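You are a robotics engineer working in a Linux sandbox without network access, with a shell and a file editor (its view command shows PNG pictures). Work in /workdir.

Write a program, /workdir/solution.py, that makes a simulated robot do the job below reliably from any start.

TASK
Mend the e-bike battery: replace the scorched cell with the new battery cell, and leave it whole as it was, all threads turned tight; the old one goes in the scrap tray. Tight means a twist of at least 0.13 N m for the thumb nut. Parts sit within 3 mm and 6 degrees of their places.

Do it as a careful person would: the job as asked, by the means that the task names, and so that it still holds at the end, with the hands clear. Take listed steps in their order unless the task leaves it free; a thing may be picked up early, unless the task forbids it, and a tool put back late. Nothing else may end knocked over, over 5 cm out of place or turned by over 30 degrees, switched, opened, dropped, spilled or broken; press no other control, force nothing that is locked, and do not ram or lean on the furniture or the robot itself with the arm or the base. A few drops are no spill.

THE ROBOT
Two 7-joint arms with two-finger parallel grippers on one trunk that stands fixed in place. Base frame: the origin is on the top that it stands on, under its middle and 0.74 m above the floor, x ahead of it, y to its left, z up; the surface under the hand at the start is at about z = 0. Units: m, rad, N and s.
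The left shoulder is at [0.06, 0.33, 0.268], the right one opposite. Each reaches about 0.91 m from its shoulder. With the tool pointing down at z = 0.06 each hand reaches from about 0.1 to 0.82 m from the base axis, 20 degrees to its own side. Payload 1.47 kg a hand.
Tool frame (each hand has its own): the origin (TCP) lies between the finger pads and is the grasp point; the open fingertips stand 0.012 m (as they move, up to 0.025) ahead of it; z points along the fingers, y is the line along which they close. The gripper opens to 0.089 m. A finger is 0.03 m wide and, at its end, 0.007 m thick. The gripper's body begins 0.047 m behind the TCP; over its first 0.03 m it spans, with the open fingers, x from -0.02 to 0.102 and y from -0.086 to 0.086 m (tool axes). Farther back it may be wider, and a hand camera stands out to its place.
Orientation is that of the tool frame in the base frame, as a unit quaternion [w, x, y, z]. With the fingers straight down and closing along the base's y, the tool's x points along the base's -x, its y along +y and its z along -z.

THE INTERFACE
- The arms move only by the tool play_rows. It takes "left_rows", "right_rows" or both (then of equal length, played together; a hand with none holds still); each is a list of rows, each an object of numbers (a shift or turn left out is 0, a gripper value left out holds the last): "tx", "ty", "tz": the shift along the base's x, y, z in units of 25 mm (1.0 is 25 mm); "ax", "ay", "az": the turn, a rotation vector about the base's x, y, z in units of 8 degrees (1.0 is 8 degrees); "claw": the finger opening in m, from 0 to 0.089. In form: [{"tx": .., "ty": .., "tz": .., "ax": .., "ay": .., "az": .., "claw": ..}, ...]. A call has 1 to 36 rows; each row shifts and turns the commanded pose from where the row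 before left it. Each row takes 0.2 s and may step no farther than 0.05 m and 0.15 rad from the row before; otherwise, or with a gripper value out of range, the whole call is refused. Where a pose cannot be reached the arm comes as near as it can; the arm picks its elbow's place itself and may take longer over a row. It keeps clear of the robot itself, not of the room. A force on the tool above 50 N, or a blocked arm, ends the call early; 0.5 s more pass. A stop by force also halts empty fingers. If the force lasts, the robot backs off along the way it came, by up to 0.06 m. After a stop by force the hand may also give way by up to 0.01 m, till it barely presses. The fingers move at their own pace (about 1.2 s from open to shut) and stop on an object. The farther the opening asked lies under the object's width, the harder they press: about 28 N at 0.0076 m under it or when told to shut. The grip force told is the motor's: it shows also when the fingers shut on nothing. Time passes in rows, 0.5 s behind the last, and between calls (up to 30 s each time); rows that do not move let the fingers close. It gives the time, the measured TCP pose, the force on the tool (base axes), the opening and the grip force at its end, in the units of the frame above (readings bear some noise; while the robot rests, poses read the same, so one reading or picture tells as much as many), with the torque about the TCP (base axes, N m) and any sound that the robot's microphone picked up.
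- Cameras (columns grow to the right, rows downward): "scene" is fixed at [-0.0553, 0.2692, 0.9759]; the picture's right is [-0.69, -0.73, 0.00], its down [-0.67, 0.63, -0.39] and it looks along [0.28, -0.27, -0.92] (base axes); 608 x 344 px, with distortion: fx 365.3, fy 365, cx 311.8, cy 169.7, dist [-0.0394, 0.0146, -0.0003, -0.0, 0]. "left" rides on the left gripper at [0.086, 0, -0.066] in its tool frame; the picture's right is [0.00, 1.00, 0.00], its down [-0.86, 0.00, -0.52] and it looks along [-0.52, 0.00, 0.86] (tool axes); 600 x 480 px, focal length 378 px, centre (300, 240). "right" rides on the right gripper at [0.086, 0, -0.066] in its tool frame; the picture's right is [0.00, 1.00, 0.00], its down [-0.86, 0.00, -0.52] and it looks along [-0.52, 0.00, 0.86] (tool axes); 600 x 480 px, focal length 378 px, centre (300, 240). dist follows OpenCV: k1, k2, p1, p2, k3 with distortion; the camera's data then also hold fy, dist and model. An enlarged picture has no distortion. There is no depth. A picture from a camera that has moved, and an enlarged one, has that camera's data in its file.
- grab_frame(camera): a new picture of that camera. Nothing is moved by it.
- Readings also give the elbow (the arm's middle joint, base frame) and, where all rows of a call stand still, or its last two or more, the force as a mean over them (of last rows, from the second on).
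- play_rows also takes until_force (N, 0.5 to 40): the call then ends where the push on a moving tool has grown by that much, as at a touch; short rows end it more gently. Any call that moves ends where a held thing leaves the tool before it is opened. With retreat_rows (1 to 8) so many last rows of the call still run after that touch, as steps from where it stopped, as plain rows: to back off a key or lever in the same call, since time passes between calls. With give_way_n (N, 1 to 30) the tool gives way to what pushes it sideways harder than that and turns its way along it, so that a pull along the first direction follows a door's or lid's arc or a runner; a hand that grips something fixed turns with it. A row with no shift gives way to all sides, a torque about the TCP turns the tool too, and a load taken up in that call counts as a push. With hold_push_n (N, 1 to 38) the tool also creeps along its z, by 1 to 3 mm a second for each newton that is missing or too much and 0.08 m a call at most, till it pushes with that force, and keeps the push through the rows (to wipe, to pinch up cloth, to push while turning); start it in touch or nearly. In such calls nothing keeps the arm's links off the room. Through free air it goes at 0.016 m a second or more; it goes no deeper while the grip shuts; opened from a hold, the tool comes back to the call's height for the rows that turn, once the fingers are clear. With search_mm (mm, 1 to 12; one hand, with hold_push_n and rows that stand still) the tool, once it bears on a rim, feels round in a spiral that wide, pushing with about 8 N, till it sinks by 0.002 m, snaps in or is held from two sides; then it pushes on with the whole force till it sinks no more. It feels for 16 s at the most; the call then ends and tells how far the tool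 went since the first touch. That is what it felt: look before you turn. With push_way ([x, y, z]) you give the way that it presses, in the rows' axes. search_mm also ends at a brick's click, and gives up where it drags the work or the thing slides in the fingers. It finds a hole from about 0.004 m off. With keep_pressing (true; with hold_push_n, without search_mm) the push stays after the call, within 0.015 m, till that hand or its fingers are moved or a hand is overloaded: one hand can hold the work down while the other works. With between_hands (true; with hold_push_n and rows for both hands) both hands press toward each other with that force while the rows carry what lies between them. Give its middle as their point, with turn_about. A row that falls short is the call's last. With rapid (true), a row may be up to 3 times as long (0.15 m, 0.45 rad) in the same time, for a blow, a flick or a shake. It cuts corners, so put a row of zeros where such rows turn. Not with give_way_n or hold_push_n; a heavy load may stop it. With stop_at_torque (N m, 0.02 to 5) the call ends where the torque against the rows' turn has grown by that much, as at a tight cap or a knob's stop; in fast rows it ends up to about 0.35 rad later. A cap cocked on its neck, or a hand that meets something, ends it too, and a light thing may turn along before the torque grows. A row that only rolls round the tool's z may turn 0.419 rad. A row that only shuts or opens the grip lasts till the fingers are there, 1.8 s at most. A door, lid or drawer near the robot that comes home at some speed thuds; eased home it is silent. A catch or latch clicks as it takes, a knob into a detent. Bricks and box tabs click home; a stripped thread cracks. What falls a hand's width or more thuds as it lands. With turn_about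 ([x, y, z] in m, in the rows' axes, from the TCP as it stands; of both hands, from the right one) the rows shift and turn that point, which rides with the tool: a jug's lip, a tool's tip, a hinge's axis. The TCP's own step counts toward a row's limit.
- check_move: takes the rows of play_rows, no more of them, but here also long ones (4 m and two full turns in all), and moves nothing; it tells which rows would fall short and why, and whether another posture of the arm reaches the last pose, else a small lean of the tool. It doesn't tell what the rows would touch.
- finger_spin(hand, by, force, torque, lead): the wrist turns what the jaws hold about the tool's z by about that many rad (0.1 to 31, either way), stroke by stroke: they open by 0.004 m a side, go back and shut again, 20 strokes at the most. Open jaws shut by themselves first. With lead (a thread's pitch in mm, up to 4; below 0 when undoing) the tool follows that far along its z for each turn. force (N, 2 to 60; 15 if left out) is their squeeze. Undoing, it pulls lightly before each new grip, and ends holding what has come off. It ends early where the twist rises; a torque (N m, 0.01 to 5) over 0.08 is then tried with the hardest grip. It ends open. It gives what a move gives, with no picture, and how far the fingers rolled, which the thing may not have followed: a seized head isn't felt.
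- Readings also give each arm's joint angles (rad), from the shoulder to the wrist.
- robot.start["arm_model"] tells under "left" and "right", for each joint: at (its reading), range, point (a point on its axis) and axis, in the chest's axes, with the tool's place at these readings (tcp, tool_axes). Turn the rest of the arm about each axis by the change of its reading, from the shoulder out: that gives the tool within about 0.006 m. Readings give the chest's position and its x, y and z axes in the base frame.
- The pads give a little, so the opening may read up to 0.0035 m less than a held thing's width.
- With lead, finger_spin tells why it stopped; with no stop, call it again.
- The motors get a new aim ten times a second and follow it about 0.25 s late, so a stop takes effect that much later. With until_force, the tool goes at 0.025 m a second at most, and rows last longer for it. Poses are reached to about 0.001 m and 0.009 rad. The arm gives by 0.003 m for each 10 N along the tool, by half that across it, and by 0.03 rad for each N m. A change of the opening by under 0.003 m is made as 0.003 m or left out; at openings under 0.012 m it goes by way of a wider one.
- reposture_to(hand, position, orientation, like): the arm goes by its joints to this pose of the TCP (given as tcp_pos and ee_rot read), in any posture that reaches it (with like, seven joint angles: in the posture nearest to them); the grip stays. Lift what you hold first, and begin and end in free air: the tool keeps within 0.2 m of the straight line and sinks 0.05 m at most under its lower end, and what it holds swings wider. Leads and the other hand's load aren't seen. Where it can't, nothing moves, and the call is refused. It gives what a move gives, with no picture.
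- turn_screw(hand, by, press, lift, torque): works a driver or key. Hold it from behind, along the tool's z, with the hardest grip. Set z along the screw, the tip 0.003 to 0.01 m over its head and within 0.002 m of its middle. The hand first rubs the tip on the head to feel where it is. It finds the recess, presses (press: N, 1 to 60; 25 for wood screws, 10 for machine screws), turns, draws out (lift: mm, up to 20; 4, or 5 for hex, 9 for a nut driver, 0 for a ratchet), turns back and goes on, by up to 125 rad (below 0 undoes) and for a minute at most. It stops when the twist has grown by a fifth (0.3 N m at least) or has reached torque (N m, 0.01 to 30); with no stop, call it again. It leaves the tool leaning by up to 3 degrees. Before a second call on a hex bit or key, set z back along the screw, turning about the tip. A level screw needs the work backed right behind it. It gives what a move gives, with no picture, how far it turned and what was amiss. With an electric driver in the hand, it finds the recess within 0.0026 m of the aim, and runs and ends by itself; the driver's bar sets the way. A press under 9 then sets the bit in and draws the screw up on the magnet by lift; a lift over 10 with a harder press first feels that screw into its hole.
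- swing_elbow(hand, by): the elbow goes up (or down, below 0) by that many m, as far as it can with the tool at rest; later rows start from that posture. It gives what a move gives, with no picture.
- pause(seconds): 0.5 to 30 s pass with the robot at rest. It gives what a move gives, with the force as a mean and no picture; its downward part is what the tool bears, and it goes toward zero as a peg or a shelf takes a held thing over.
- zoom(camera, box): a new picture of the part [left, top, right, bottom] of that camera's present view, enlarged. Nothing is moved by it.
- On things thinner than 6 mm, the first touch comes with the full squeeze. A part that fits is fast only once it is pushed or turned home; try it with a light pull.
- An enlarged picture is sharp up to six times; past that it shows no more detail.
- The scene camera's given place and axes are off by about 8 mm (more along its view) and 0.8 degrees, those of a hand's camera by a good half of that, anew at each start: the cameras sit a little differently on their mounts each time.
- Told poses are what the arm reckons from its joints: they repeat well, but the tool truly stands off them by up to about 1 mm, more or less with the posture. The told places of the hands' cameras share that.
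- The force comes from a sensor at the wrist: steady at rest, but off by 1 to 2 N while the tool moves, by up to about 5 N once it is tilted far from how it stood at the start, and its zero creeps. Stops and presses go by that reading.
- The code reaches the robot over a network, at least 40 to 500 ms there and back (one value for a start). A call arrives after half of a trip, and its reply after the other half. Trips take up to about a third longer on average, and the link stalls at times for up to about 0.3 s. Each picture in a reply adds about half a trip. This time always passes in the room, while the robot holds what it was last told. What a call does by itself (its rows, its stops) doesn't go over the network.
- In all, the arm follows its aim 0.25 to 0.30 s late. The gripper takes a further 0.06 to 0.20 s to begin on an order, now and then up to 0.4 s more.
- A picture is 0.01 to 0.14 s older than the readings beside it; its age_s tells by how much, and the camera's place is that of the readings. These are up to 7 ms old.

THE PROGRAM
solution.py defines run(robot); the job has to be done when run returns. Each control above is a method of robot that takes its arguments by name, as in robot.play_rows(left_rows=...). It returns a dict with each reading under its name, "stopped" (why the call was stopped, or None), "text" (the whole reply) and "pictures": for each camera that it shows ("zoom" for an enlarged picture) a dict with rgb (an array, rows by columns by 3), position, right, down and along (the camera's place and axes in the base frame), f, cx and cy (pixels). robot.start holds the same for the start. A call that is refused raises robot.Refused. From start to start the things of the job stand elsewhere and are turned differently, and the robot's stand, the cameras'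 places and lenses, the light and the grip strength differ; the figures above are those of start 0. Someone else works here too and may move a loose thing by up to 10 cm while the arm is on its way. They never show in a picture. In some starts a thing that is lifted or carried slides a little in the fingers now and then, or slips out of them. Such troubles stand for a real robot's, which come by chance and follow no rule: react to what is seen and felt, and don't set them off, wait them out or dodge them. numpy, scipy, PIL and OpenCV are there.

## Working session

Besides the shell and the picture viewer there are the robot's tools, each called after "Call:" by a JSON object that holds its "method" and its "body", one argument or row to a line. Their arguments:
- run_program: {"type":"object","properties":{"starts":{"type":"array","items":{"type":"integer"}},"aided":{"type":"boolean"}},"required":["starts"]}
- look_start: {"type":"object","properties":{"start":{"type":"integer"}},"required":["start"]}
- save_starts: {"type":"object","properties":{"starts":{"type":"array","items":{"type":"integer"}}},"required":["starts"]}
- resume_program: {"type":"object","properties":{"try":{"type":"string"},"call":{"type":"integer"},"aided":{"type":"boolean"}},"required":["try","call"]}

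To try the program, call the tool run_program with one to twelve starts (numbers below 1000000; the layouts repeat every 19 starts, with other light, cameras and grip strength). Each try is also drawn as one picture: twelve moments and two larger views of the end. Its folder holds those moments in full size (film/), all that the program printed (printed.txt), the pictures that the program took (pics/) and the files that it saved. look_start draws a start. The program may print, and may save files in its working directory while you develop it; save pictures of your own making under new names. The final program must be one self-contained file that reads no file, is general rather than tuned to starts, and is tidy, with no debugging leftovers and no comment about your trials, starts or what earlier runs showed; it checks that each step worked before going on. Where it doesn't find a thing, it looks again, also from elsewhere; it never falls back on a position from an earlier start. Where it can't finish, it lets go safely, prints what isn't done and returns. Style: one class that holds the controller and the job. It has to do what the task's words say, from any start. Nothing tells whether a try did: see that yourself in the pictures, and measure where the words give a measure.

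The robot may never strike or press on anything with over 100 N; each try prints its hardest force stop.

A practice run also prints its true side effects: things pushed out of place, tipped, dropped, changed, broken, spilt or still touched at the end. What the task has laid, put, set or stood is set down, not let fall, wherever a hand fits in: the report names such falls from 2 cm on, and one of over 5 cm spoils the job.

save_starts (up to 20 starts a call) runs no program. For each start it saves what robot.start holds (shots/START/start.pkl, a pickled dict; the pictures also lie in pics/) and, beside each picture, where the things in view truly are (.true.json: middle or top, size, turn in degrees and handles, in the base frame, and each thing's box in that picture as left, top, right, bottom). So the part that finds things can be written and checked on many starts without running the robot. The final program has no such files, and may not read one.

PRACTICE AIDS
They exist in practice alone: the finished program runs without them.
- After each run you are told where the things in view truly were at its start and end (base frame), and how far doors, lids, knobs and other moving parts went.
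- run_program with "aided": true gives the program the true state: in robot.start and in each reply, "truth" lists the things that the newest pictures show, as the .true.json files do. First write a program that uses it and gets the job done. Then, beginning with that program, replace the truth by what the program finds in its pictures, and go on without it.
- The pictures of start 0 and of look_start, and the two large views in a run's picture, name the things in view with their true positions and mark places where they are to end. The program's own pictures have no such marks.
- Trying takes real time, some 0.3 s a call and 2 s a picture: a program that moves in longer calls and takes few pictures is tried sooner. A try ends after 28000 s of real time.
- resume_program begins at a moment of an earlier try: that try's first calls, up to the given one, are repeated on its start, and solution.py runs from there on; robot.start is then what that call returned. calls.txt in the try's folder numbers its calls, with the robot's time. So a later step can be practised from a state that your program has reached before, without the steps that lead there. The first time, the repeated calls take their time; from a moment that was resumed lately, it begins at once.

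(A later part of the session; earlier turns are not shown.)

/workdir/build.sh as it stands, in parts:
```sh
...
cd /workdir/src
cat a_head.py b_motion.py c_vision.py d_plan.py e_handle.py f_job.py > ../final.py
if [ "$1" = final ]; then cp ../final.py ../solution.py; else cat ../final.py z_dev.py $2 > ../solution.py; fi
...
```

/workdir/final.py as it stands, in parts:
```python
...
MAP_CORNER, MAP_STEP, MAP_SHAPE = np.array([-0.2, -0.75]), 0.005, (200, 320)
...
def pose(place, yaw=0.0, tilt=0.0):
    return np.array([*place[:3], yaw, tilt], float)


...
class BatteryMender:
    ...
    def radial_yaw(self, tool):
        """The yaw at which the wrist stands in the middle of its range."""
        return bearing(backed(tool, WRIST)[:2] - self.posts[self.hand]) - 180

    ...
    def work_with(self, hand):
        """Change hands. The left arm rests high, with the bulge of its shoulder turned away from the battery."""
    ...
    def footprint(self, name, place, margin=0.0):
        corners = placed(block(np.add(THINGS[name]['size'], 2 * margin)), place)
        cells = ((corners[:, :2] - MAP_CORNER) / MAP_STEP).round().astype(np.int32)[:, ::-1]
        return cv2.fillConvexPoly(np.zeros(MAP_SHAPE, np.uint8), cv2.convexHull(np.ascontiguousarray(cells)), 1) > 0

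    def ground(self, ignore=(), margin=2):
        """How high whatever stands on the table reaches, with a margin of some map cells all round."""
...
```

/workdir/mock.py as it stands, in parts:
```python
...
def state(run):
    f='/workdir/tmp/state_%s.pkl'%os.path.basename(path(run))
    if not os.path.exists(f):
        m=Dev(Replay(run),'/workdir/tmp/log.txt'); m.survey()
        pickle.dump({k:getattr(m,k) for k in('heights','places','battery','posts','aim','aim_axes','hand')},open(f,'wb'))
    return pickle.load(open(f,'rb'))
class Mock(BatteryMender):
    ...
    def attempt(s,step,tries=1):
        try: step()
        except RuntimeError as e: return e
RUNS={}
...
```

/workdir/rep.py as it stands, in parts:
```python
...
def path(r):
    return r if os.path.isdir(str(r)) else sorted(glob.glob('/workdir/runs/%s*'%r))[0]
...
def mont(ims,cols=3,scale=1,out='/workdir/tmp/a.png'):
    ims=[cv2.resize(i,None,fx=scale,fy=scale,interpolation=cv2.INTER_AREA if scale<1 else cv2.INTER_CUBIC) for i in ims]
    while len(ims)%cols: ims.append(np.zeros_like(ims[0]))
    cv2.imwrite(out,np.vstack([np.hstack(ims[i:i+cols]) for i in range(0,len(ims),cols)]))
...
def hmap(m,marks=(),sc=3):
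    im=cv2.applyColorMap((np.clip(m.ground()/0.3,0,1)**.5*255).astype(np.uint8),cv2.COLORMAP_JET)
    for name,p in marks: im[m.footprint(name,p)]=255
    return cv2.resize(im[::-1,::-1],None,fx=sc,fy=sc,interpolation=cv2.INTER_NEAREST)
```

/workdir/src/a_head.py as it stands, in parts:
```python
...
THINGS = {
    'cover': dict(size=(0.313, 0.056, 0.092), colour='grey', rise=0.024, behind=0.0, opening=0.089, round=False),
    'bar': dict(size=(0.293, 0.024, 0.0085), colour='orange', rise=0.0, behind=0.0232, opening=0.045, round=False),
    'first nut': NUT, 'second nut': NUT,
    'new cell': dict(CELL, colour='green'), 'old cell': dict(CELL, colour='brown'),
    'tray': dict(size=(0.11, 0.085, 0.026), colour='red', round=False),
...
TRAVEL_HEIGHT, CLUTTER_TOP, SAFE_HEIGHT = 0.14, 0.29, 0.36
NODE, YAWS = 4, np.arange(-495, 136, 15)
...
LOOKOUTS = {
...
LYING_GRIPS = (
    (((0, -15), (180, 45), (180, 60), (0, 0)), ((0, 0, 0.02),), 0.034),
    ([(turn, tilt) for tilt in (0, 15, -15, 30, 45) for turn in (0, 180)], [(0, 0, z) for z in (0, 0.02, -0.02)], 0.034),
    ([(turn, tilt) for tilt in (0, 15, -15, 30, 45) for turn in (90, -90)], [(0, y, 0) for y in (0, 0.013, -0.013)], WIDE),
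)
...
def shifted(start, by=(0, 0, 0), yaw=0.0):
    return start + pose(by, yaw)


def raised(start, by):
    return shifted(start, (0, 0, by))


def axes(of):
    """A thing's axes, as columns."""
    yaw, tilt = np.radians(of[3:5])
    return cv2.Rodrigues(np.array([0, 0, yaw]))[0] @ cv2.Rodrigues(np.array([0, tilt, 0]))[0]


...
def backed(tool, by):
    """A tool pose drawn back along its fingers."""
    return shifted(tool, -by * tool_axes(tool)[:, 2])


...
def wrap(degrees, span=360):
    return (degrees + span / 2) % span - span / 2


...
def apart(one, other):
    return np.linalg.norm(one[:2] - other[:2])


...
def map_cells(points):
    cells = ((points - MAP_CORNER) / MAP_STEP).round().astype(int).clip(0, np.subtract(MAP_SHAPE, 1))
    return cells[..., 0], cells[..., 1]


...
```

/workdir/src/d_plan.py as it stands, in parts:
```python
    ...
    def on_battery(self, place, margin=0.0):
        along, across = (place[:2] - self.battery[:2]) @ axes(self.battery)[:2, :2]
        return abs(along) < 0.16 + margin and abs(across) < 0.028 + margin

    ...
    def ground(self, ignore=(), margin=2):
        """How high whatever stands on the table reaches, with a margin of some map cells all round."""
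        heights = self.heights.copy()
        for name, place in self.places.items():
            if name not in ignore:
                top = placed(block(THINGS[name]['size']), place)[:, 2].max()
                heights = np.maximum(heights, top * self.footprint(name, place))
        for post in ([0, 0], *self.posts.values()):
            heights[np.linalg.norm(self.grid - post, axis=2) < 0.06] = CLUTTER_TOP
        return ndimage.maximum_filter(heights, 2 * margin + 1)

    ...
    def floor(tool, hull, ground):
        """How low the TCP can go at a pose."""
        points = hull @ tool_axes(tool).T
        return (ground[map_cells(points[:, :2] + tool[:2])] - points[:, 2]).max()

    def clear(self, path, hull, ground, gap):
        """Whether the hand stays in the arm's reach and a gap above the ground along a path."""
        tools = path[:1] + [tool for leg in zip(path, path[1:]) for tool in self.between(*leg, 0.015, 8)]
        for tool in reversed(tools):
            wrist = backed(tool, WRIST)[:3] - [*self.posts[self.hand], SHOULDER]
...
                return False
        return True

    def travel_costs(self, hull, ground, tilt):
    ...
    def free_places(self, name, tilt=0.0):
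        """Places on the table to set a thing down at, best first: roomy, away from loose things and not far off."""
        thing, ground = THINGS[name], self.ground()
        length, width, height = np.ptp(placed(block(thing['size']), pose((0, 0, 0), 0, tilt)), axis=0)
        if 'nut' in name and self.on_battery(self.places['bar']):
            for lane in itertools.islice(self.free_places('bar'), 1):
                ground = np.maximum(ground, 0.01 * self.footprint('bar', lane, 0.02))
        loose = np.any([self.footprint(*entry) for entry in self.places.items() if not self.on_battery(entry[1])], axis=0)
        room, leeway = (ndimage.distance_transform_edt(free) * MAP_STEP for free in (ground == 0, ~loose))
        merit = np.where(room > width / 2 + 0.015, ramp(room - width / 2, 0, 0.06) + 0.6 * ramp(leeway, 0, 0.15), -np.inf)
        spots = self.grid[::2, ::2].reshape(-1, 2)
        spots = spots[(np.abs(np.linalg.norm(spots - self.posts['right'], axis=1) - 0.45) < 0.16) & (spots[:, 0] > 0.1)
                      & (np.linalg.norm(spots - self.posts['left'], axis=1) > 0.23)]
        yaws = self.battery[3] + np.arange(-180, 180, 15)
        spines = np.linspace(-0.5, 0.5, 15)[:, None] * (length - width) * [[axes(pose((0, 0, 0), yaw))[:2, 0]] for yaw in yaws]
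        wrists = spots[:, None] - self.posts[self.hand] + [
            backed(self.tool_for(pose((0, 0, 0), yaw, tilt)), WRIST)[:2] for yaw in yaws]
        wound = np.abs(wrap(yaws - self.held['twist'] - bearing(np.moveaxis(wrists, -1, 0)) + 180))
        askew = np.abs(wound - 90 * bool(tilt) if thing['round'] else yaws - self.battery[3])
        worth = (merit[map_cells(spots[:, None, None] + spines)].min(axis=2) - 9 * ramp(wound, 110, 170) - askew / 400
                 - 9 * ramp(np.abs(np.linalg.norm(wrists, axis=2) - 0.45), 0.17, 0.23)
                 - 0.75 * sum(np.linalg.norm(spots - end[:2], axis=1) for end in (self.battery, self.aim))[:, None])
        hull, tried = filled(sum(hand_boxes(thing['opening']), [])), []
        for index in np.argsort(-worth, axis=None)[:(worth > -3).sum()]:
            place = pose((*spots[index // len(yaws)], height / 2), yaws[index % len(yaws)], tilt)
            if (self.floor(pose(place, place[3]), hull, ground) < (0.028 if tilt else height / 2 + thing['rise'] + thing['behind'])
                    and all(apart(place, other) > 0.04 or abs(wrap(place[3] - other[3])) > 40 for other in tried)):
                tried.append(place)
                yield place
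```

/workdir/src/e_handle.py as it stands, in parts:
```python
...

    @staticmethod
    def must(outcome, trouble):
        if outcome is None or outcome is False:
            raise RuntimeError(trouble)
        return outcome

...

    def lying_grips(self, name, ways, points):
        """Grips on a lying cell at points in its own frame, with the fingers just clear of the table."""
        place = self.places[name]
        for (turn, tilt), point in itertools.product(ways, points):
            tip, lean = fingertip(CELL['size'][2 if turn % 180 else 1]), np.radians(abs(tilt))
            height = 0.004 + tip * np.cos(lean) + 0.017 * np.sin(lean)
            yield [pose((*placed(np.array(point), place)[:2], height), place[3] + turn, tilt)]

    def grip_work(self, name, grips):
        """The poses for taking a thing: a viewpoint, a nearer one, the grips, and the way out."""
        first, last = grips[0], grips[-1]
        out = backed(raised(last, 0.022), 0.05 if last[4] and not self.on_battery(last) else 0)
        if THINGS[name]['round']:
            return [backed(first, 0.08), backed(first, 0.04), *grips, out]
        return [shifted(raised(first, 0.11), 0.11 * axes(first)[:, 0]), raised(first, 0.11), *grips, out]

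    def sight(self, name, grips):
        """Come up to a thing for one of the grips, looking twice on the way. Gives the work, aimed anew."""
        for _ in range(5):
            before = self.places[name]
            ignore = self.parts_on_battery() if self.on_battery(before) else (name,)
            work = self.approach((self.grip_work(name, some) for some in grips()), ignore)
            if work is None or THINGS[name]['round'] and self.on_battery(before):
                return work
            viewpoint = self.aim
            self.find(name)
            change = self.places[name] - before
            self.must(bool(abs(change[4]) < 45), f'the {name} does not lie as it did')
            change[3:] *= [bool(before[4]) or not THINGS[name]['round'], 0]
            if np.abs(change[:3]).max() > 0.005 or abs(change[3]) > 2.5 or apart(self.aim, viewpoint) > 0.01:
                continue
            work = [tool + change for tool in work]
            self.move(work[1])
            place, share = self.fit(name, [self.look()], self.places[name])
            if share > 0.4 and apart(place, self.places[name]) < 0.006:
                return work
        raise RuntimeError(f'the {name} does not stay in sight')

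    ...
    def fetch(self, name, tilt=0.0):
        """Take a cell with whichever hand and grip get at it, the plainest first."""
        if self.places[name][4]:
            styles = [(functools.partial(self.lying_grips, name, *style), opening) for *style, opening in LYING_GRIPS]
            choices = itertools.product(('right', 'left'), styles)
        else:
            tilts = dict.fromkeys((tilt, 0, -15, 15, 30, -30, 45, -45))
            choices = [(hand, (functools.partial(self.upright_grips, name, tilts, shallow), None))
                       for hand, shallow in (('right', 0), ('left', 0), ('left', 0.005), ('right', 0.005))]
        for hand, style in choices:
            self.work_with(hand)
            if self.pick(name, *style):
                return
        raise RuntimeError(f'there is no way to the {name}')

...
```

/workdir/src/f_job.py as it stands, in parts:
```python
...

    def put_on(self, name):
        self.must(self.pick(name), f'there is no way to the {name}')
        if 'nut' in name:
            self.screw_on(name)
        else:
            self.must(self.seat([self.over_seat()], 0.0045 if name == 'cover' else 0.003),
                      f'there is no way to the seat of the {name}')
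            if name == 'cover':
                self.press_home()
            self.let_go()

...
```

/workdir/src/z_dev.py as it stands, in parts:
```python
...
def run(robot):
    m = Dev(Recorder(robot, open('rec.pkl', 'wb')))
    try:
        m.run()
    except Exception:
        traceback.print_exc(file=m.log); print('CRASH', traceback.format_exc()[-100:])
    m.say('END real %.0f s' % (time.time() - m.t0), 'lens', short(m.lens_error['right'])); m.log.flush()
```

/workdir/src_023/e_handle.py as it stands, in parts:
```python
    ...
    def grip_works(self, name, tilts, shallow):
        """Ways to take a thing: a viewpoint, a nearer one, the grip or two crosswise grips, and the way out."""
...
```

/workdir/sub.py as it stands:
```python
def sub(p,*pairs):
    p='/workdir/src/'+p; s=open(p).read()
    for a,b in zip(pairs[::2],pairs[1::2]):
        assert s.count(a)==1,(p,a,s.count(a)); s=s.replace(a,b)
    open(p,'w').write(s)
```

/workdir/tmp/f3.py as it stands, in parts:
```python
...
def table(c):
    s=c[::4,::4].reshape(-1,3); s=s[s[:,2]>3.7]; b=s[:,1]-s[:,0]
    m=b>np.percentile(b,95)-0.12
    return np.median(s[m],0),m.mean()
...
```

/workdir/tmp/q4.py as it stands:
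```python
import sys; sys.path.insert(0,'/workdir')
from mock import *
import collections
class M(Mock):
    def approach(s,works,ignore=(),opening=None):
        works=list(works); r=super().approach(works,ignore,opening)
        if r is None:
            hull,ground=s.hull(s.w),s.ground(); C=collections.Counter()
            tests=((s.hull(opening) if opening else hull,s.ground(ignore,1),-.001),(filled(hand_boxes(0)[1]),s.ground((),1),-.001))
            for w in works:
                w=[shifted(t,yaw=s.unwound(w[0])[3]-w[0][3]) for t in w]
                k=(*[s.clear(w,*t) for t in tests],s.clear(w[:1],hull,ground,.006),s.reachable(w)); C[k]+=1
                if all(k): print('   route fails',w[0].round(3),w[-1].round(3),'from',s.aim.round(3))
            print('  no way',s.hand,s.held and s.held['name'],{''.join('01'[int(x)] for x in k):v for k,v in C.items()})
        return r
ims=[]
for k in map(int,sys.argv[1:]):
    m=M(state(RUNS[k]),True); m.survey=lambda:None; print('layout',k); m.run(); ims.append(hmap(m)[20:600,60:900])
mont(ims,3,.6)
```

View /workdir/tmp/a.png

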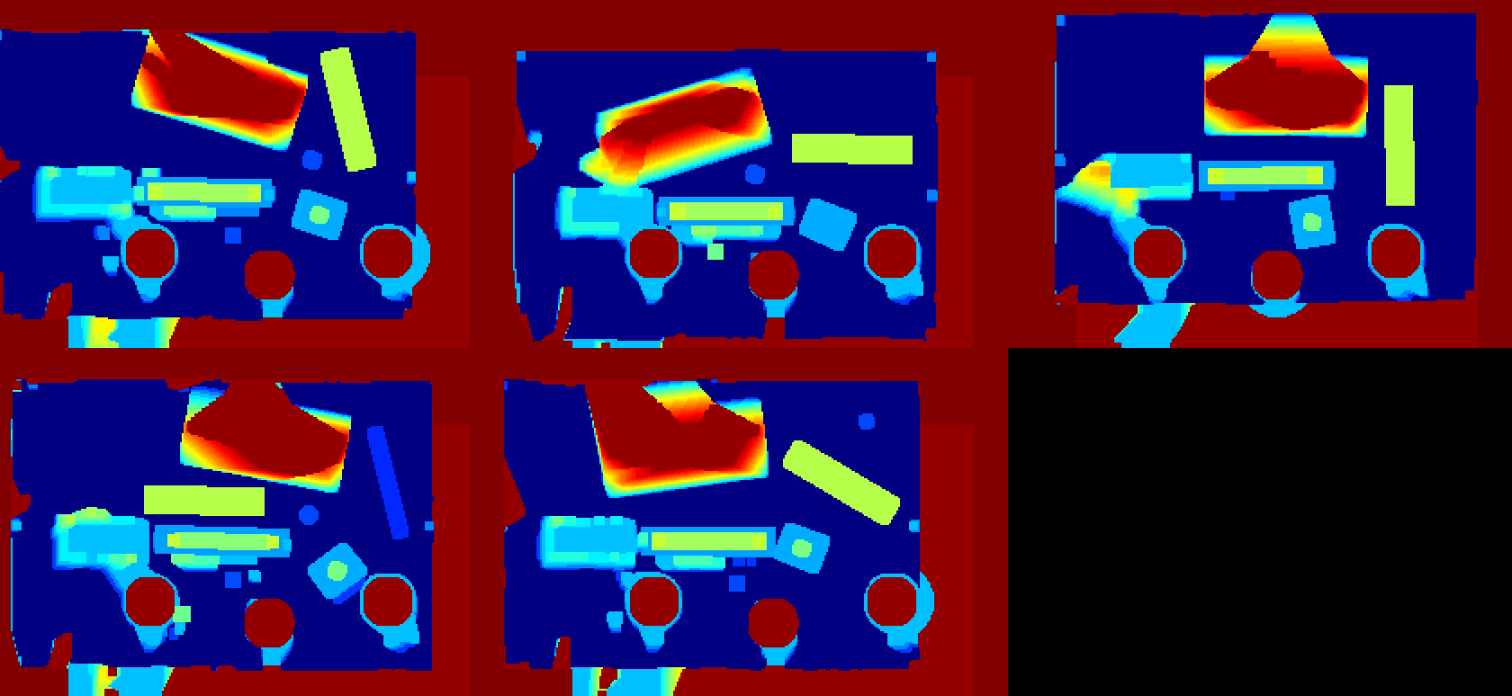

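```bash
cd /workdir; python - <<'E'
from sub import sub
sub('d_plan.py',"axis=2) < 0.06] = CLUTTER_TOP","axis=2) < POST] = CLUTTER_TOP")
sub('a_head.py',"WRIST, SHOULDER, TURN, WIDE = 0.27, 0.268, 7.0, 0.089","WRIST, SHOULDER, POST, TURN, WIDE = 0.27, 0.268, 0.046, 7.0, 0.089")
sub('e_handle.py','''    def grip_work(self, name, grips):
        """The poses for taking a thing: a viewpoint, a nearer one, the grips, and the way out."""
        first, last = grips[0], grips[-1]
        out = backed(raised(last, 0.022), 0.05 if last[4] and not self.on_battery(last) else 0)
        if THINGS[name]['round']:
            return [backed(first, 0.08), backed(first, 0.04), *grips, out]
        return [shifted(raised(first, 0.11), 0.11 * axes(first)[:, 0]), raised(first, 0.11), *grips, out]
''','''    def grip_works(self, name, choices):
        """Ways to take a thing: a viewpoint, a nearer one, the grips, and the way out."""
        for grips in choices:
            first, last = grips[0], grips[-1]
            out = backed(raised(last, 0.022), 0.05 if last[4] and not self.on_battery(last) else 0)
            if THINGS[name]['round']:
                yield [backed(first, 0.08), backed(first, 0.04), *grips, out]
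                continue
            for up, ahead in ((0.11, 0.11), (0.16, 0.05), (0.2, 0)):
                yield [shifted(raised(first, up), ahead * axes(first)[:, 0]), raised(first, 0.11), *grips, out]
''',"self.approach((self.grip_work(name, some) for some in grips()), ignore)","self.approach(self.grip_works(name, grips()), ignore)")
sub('f_job.py',"""    def put_on(self, name):
""","""    def put_on(self, name):
        self.work_with('right')
""")
E
./build.sh; python tmp/q4.py 7 11 12 10 | cut -c1-170 | grep -v "^take" | uniq | awk '/route fails/{n++; if(n>3) next} !/route fails/{n=0} {print}' | grep -v "  put [^n]"
```

```text
1202 final.py
layout 7
    put new cell [0.177, 0.142, 0.078, -90.201, 0.0]
The battery is mended.
layout 11
  no way right new cell {'1011': 2}
    put new cell [0.355, -0.387, 0.068, -149.924, -30.0]
    put new cell [0.178, 0.143, 0.078, -89.924, 0.0]
The battery is mended.
layout 12
    put new cell [0.228, 0.138, 0.078, -271.349, -15.0]
The battery is mended.
layout 10
    put new cell [0.276, 0.044, 0.078, -89.707, 0.0]
The battery is mended.
```

```bash
cd /workdir; cat > tmp/q5.py <<'E'
import sys; sys.path.insert(0,'/workdir')
from mock import *
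import collections
rng=np.random.default_rng(1); ims=[]
class Halt(Exception): pass
for k in map(int,sys.argv[2:]):
    m=Mock(state(RUNS[k])); m.survey=lambda:None
    def halt(): raise Halt()
    m.fit_new_cell=halt
    try: m.run()
    except Halt: del m.fit_new_cell, m.survey
    a=m.places.pop('new cell'); g=m.ground((),0); res=[]; im=hmap(m); C=collections.Counter()
    while len(res)<24:
        p=pose((*(a[:2]+(m.battery[:2]-a[:2])*rng.uniform(0,1.1)+rng.normal(0,.07,2)),.0105),rng.uniform(-180,180),-90)
        if g[m.footprint('new cell',p)].max()>0.015: continue
        n=copy.copy(m); n.places=dict(m.places,**{'new cell':p}); n.seats=dict(m.seats); n.events=[]; n.trail=[]
        e=n.attempt(n.fit_new_cell); res.append(e); takes=[ev for ev in n.events if ev[0]=='take']
        C[str(e) if e else len(takes)]+=1
        c=lambda q:tuple(((np.array(MAP_SHAPE)-(q[:2]-MAP_CORNER)/MAP_STEP)*3)[::-1].astype(int).tolist())
        d=axes(p)[:,2]*.03; cv2.line(im,c(p[:3]-d),c(p[:3]+d),(255,0,255) if e else (255,255,255),4)
    print(k,dict(C)); ims.append(im[100:600,100:800])
mont(ims,3,.75,'/workdir/tmp/%s.png'%sys.argv[1])
E
(python tmp/q5.py a 0 1 2 3 4 5 > tmp/m1.txt 2>&1 &  python tmp/q5.py b 6 7 8 9 10 12 > tmp/m2.txt 2>&1; wait); cat tmp/m1.txt tmp/m2.txt | cut -c1-250; python -c "
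import cv2,numpy as np
cv2.imwrite('tmp/a.png',np.vstack([cv2.imread('tmp/a.png'),cv2.imread('tmp/b.png')]))"
```

```text
0 {'the new cell cannot be brought to its place': 21, 'there is no way to the new cell': 3}
1 {'there is no way to the new cell': 8, 'the new cell cannot be brought to its place': 5, 4: 2, 3: 6, 2: 3}
2 {'the new cell cannot be brought to its place': 19, 'there is no way to the new cell': 5}
3 {'the new cell cannot be brought to its place': 20, 'there is no way to the new cell': 4}
4 {3: 16, 4: 1, 'there is no way to the new cell': 6, 'the new cell cannot be brought to its place': 1}
5 {3: 9, 'the new cell cannot be brought to its place': 6, 2: 5, 4: 4}
6 {'the new cell cannot be brought to its place': 18, 2: 1, 'there is no way to the new cell': 4, 3: 1}
7 {'the new cell cannot be brought to its place': 19, 'there is no way to the new cell': 5}
8 {4: 3, 'there is no way to the new cell': 9, 2: 6, 'there is no room for the new cell': 4, 3: 2}
9 {'the new cell cannot be brought to its place': 16, 'there is no way to the new cell': 1, 'there is no room for the new cell': 6, 2: 1}
10 {'the new cell cannot be brought to its place': 17, 'there is no way to the new cell': 4, 4: 3}
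12 {'there is no way to the new cell': 10, 4: 4, 2: 3, 3: 3, 'there is no room for the new cell': 1, 'the new cell cannot be brought to its place': 3}
```

View /workdir/tmp/a.png

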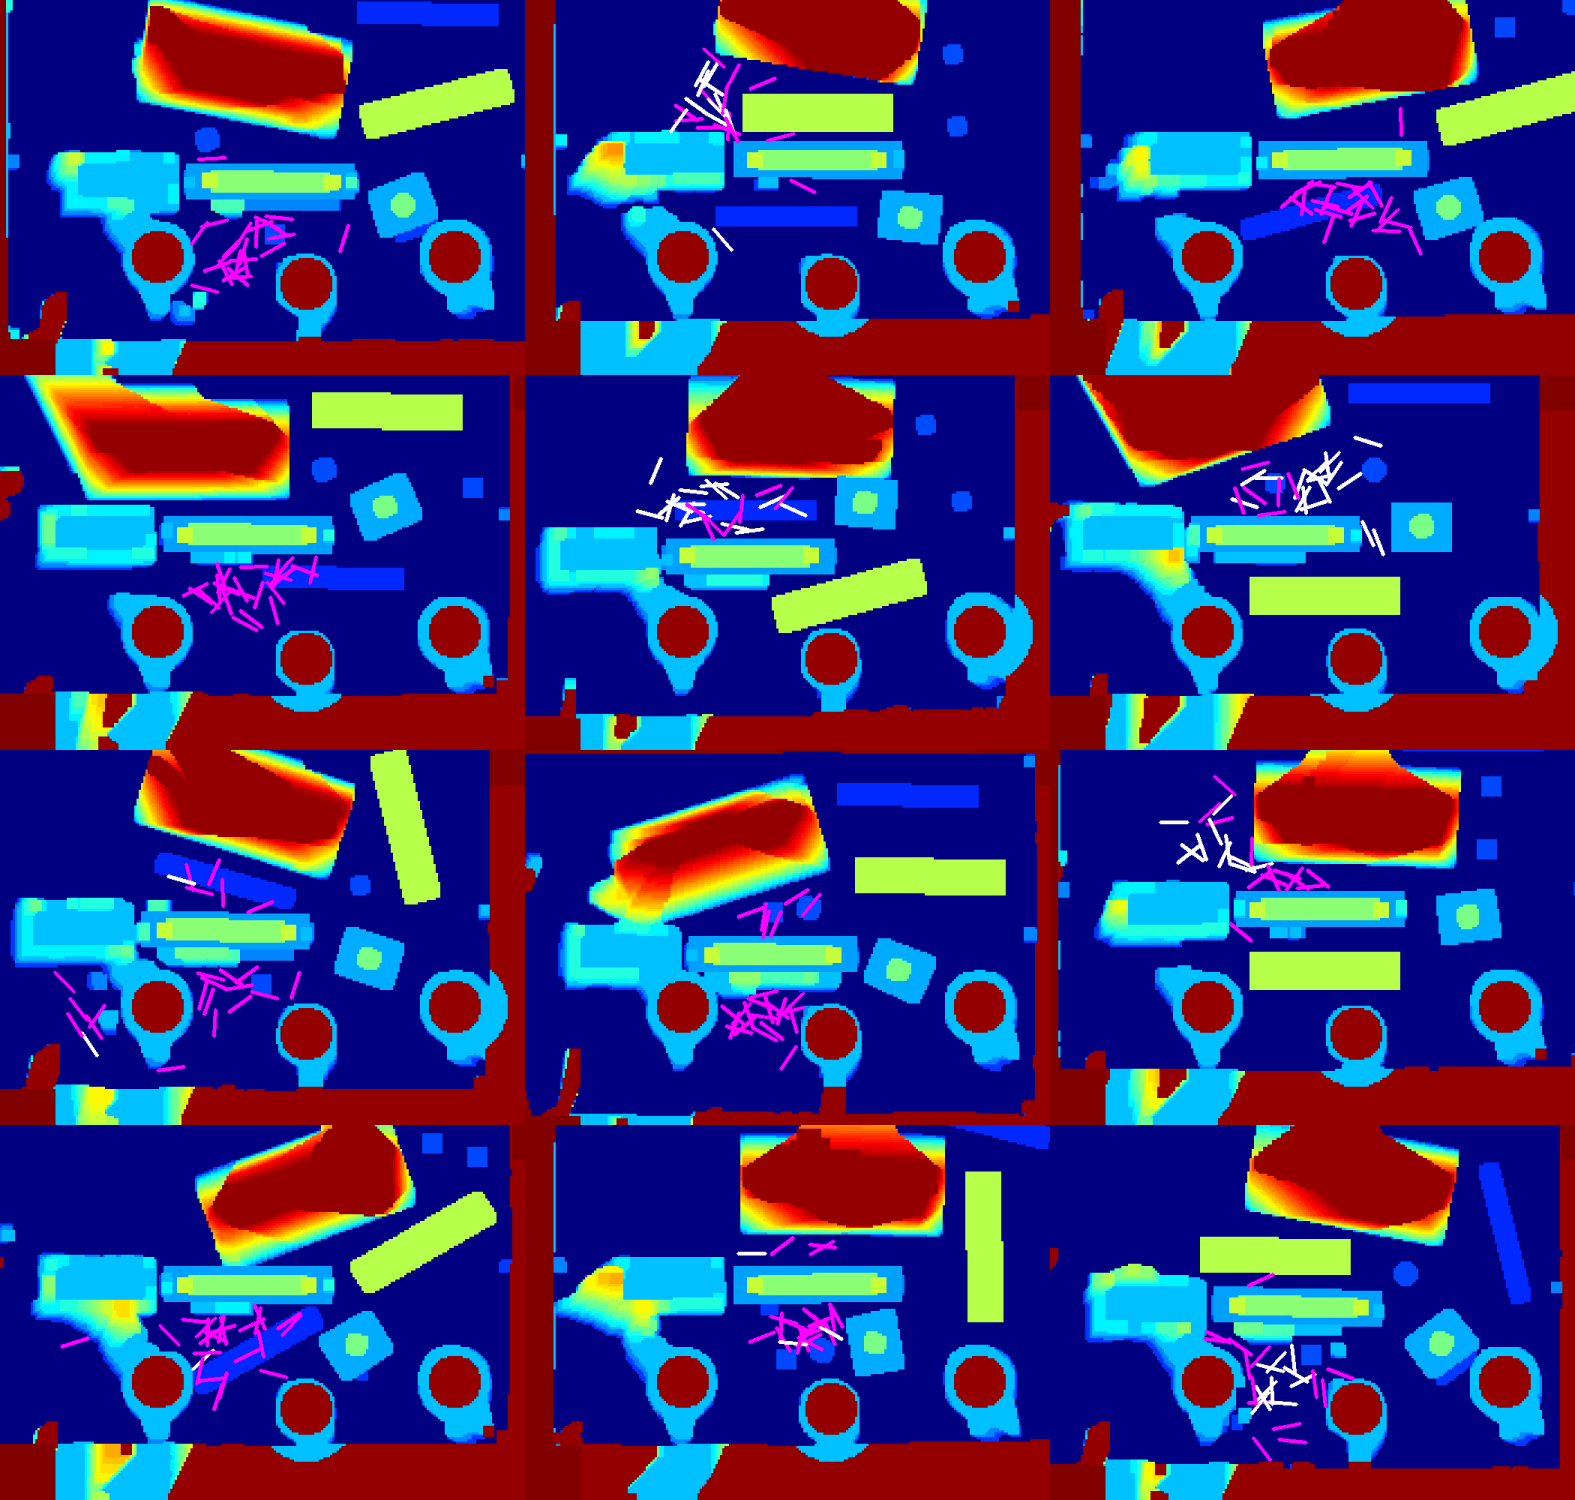

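```bash
cd /workdir; python - <<'E'
from sub import sub
sub('a_head.py',"(((0, -15), (180, 45), (180, 60), (0, 0)), ((0, 0, 0.02),), 0.034),","(((180, 45), (180, 60), (0, -35)), ((0, 0, 0.02),), 0.032),",
"for z in (0, 0.02, -0.02)], 0.034)","for z in (0.02, 0, -0.02)], 0.032)")
sub('e_handle.py','''    def lying_grips(self, name, ways, points):
        """Grips on a lying cell at points in its own frame, with the fingers just clear of the table."""
        place = self.places[name]
''','''    @staticmethod
    def lying_grips(place, ways, points):
        """Grips on a lying cell at points in its own frame, with the fingers just clear of the table."""
        place = pose(place, place[3] + 180 * (place[4] > 0), -90)
''',
"""            styles = [(functools.partial(self.lying_grips, name, *style), opening) for *style, opening in LYING_GRIPS]
""","""            styles = [(lambda style=style: self.lying_grips(self.places[name], *style), opening)
                      for *style, opening in LYING_GRIPS]
""")
sub('d_plan.py',"""        loose = np.any([self.footprint(*entry) for entry in self.places.items() if not self.on_battery(entry[1])], axis=0)
""","""        loose = np.any([self.footprint(*entry) for entry in self.places.items() if not self.on_battery(entry[1])], axis=0)
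        if 'new cell' in self.places:
            loose[map_cells(np.linspace(self.places['new cell'][:2], self.battery[:2], 50))] = True
""",
"""        askew = np.abs(wound - 90 * bool(tilt) if thing['round'] else yaws - self.battery[3])
""","""        askew = wound if thing['round'] else np.abs(yaws - self.battery[3])
""",
"""            if (self.floor(pose(place, place[3]), hull, ground) < (0.028 if tilt else height / 2 + thing['rise'] + thing['behind'])
                    and all(apart(place, other) > 0.04 or abs(wrap(place[3] - other[3])) > 40 for other in tried)):
""","""            grips = self.lying_grips(place, *LYING_GRIPS[0][:2]) if tilt else [[raised(place, thing['rise'] + thing['behind'])]]
            if (all(apart(place, other) > 0.04 or abs(wrap(place[3] - other[3])) > 40 for other in tried) and any(
                    self.floor(grip, hull, ground) < grip[2] and self.within_reach(grip, 0.03) for grip, in grips)):
""",
"""        for tool in reversed(tools):
            wrist = backed(tool, WRIST)[:3] - [*self.posts[self.hand], SHOULDER]
            if np.hypot(*wrist[:2]) < 0.19 or np.linalg.norm(wrist) > 0.73 or tool[2] - self.floor(tool, hull, ground) < gap:
                return False
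        return True
""","""        return all(self.within_reach(tool) and tool[2] - self.floor(tool, hull, ground) >= gap for tool in reversed(tools))
""",
"""    def clear(self, path, hull""","""    def within_reach(self, tool, spare=0.0):
        \"\"\"A rough test of whether the wrist is neither too near to the shoulder nor too far, nor fully wound.\"\"\"
        wrist = backed(tool, WRIST)[:3] - [*self.posts[self.hand], SHOULDER]
        return (np.hypot(*wrist[:2]) > 0.2 + spare and np.linalg.norm(wrist) < 0.73 - spare
                and abs(wrap(tool[3] - self.radial_yaw(tool))) < 178 - 600 * spare)

    def clear(self, path, hull""")
E
./build.sh; sed -i 's/.max()>0.015: continue/.max()>0.005: continue/' tmp/q5.py; cat > tmp/q5.sh <<'E'
cd /workdir
(python tmp/q5.py a 0 1 2 3 4 5 > tmp/m1.txt 2>&1 &  python tmp/q5.py b 6 7 8 9 10 12 > tmp/m2.txt 2>&1; wait); cat tmp/m1.txt tmp/m2.txt | sed 's/the new cell//g' | cut -c1-250; python -c "
import cv2,numpy as np
cv2.imwrite('tmp/a.png',np.vstack([cv2.imread('tmp/a.png'),cv2.imread('tmp/b.png')]))"
E
time bash tmp/q5.sh
```

```text
1209 final.py
0 {' cannot be brought to its place': 21, 3: 1, 'there is no way to ': 2}
1 {3: 4, 'there is no way to ': 2, ' cannot be brought to its place': 17, 2: 1}
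2 {2: 4, 3: 7, ' cannot be brought to its place': 7, 'there is no way to ': 4, 4: 2}
3 {' cannot be brought to its place': 15, 2: 5, 3: 3, 'there is no way to ': 1}
4 {4: 3, 2: 5, 'there is no way to ': 1, 3: 15}
5 {3: 17, 2: 5, 'there is no way to ': 1, 4: 1}
6 {' cannot be brought to its place': 8, 2: 6, 3: 7, 'there is no way to ': 3}
7 {3: 13, 'there is no way to ': 6, 'there is no room for ': 3, 4: 1, 2: 1}
8 {2: 3, 3: 5, 'there is no room for ': 3, ' cannot be brought to its place': 5, 'there is no way to ': 7, 4: 1}
9 {3: 12, 'there is no room for ': 6, ' cannot be brought to its place': 2, 'there is no way to ': 4}
10 {4: 8, 3: 4, 'there is no way to ': 9, ' cannot be brought to its place': 3}
12 {' cannot be brought to its place': 11, 2: 5, 'there is no way to ': 4, 4: 1, 3: 3}
real	4m53.937s
user	9m3.871s
sys	0m9.244s
```

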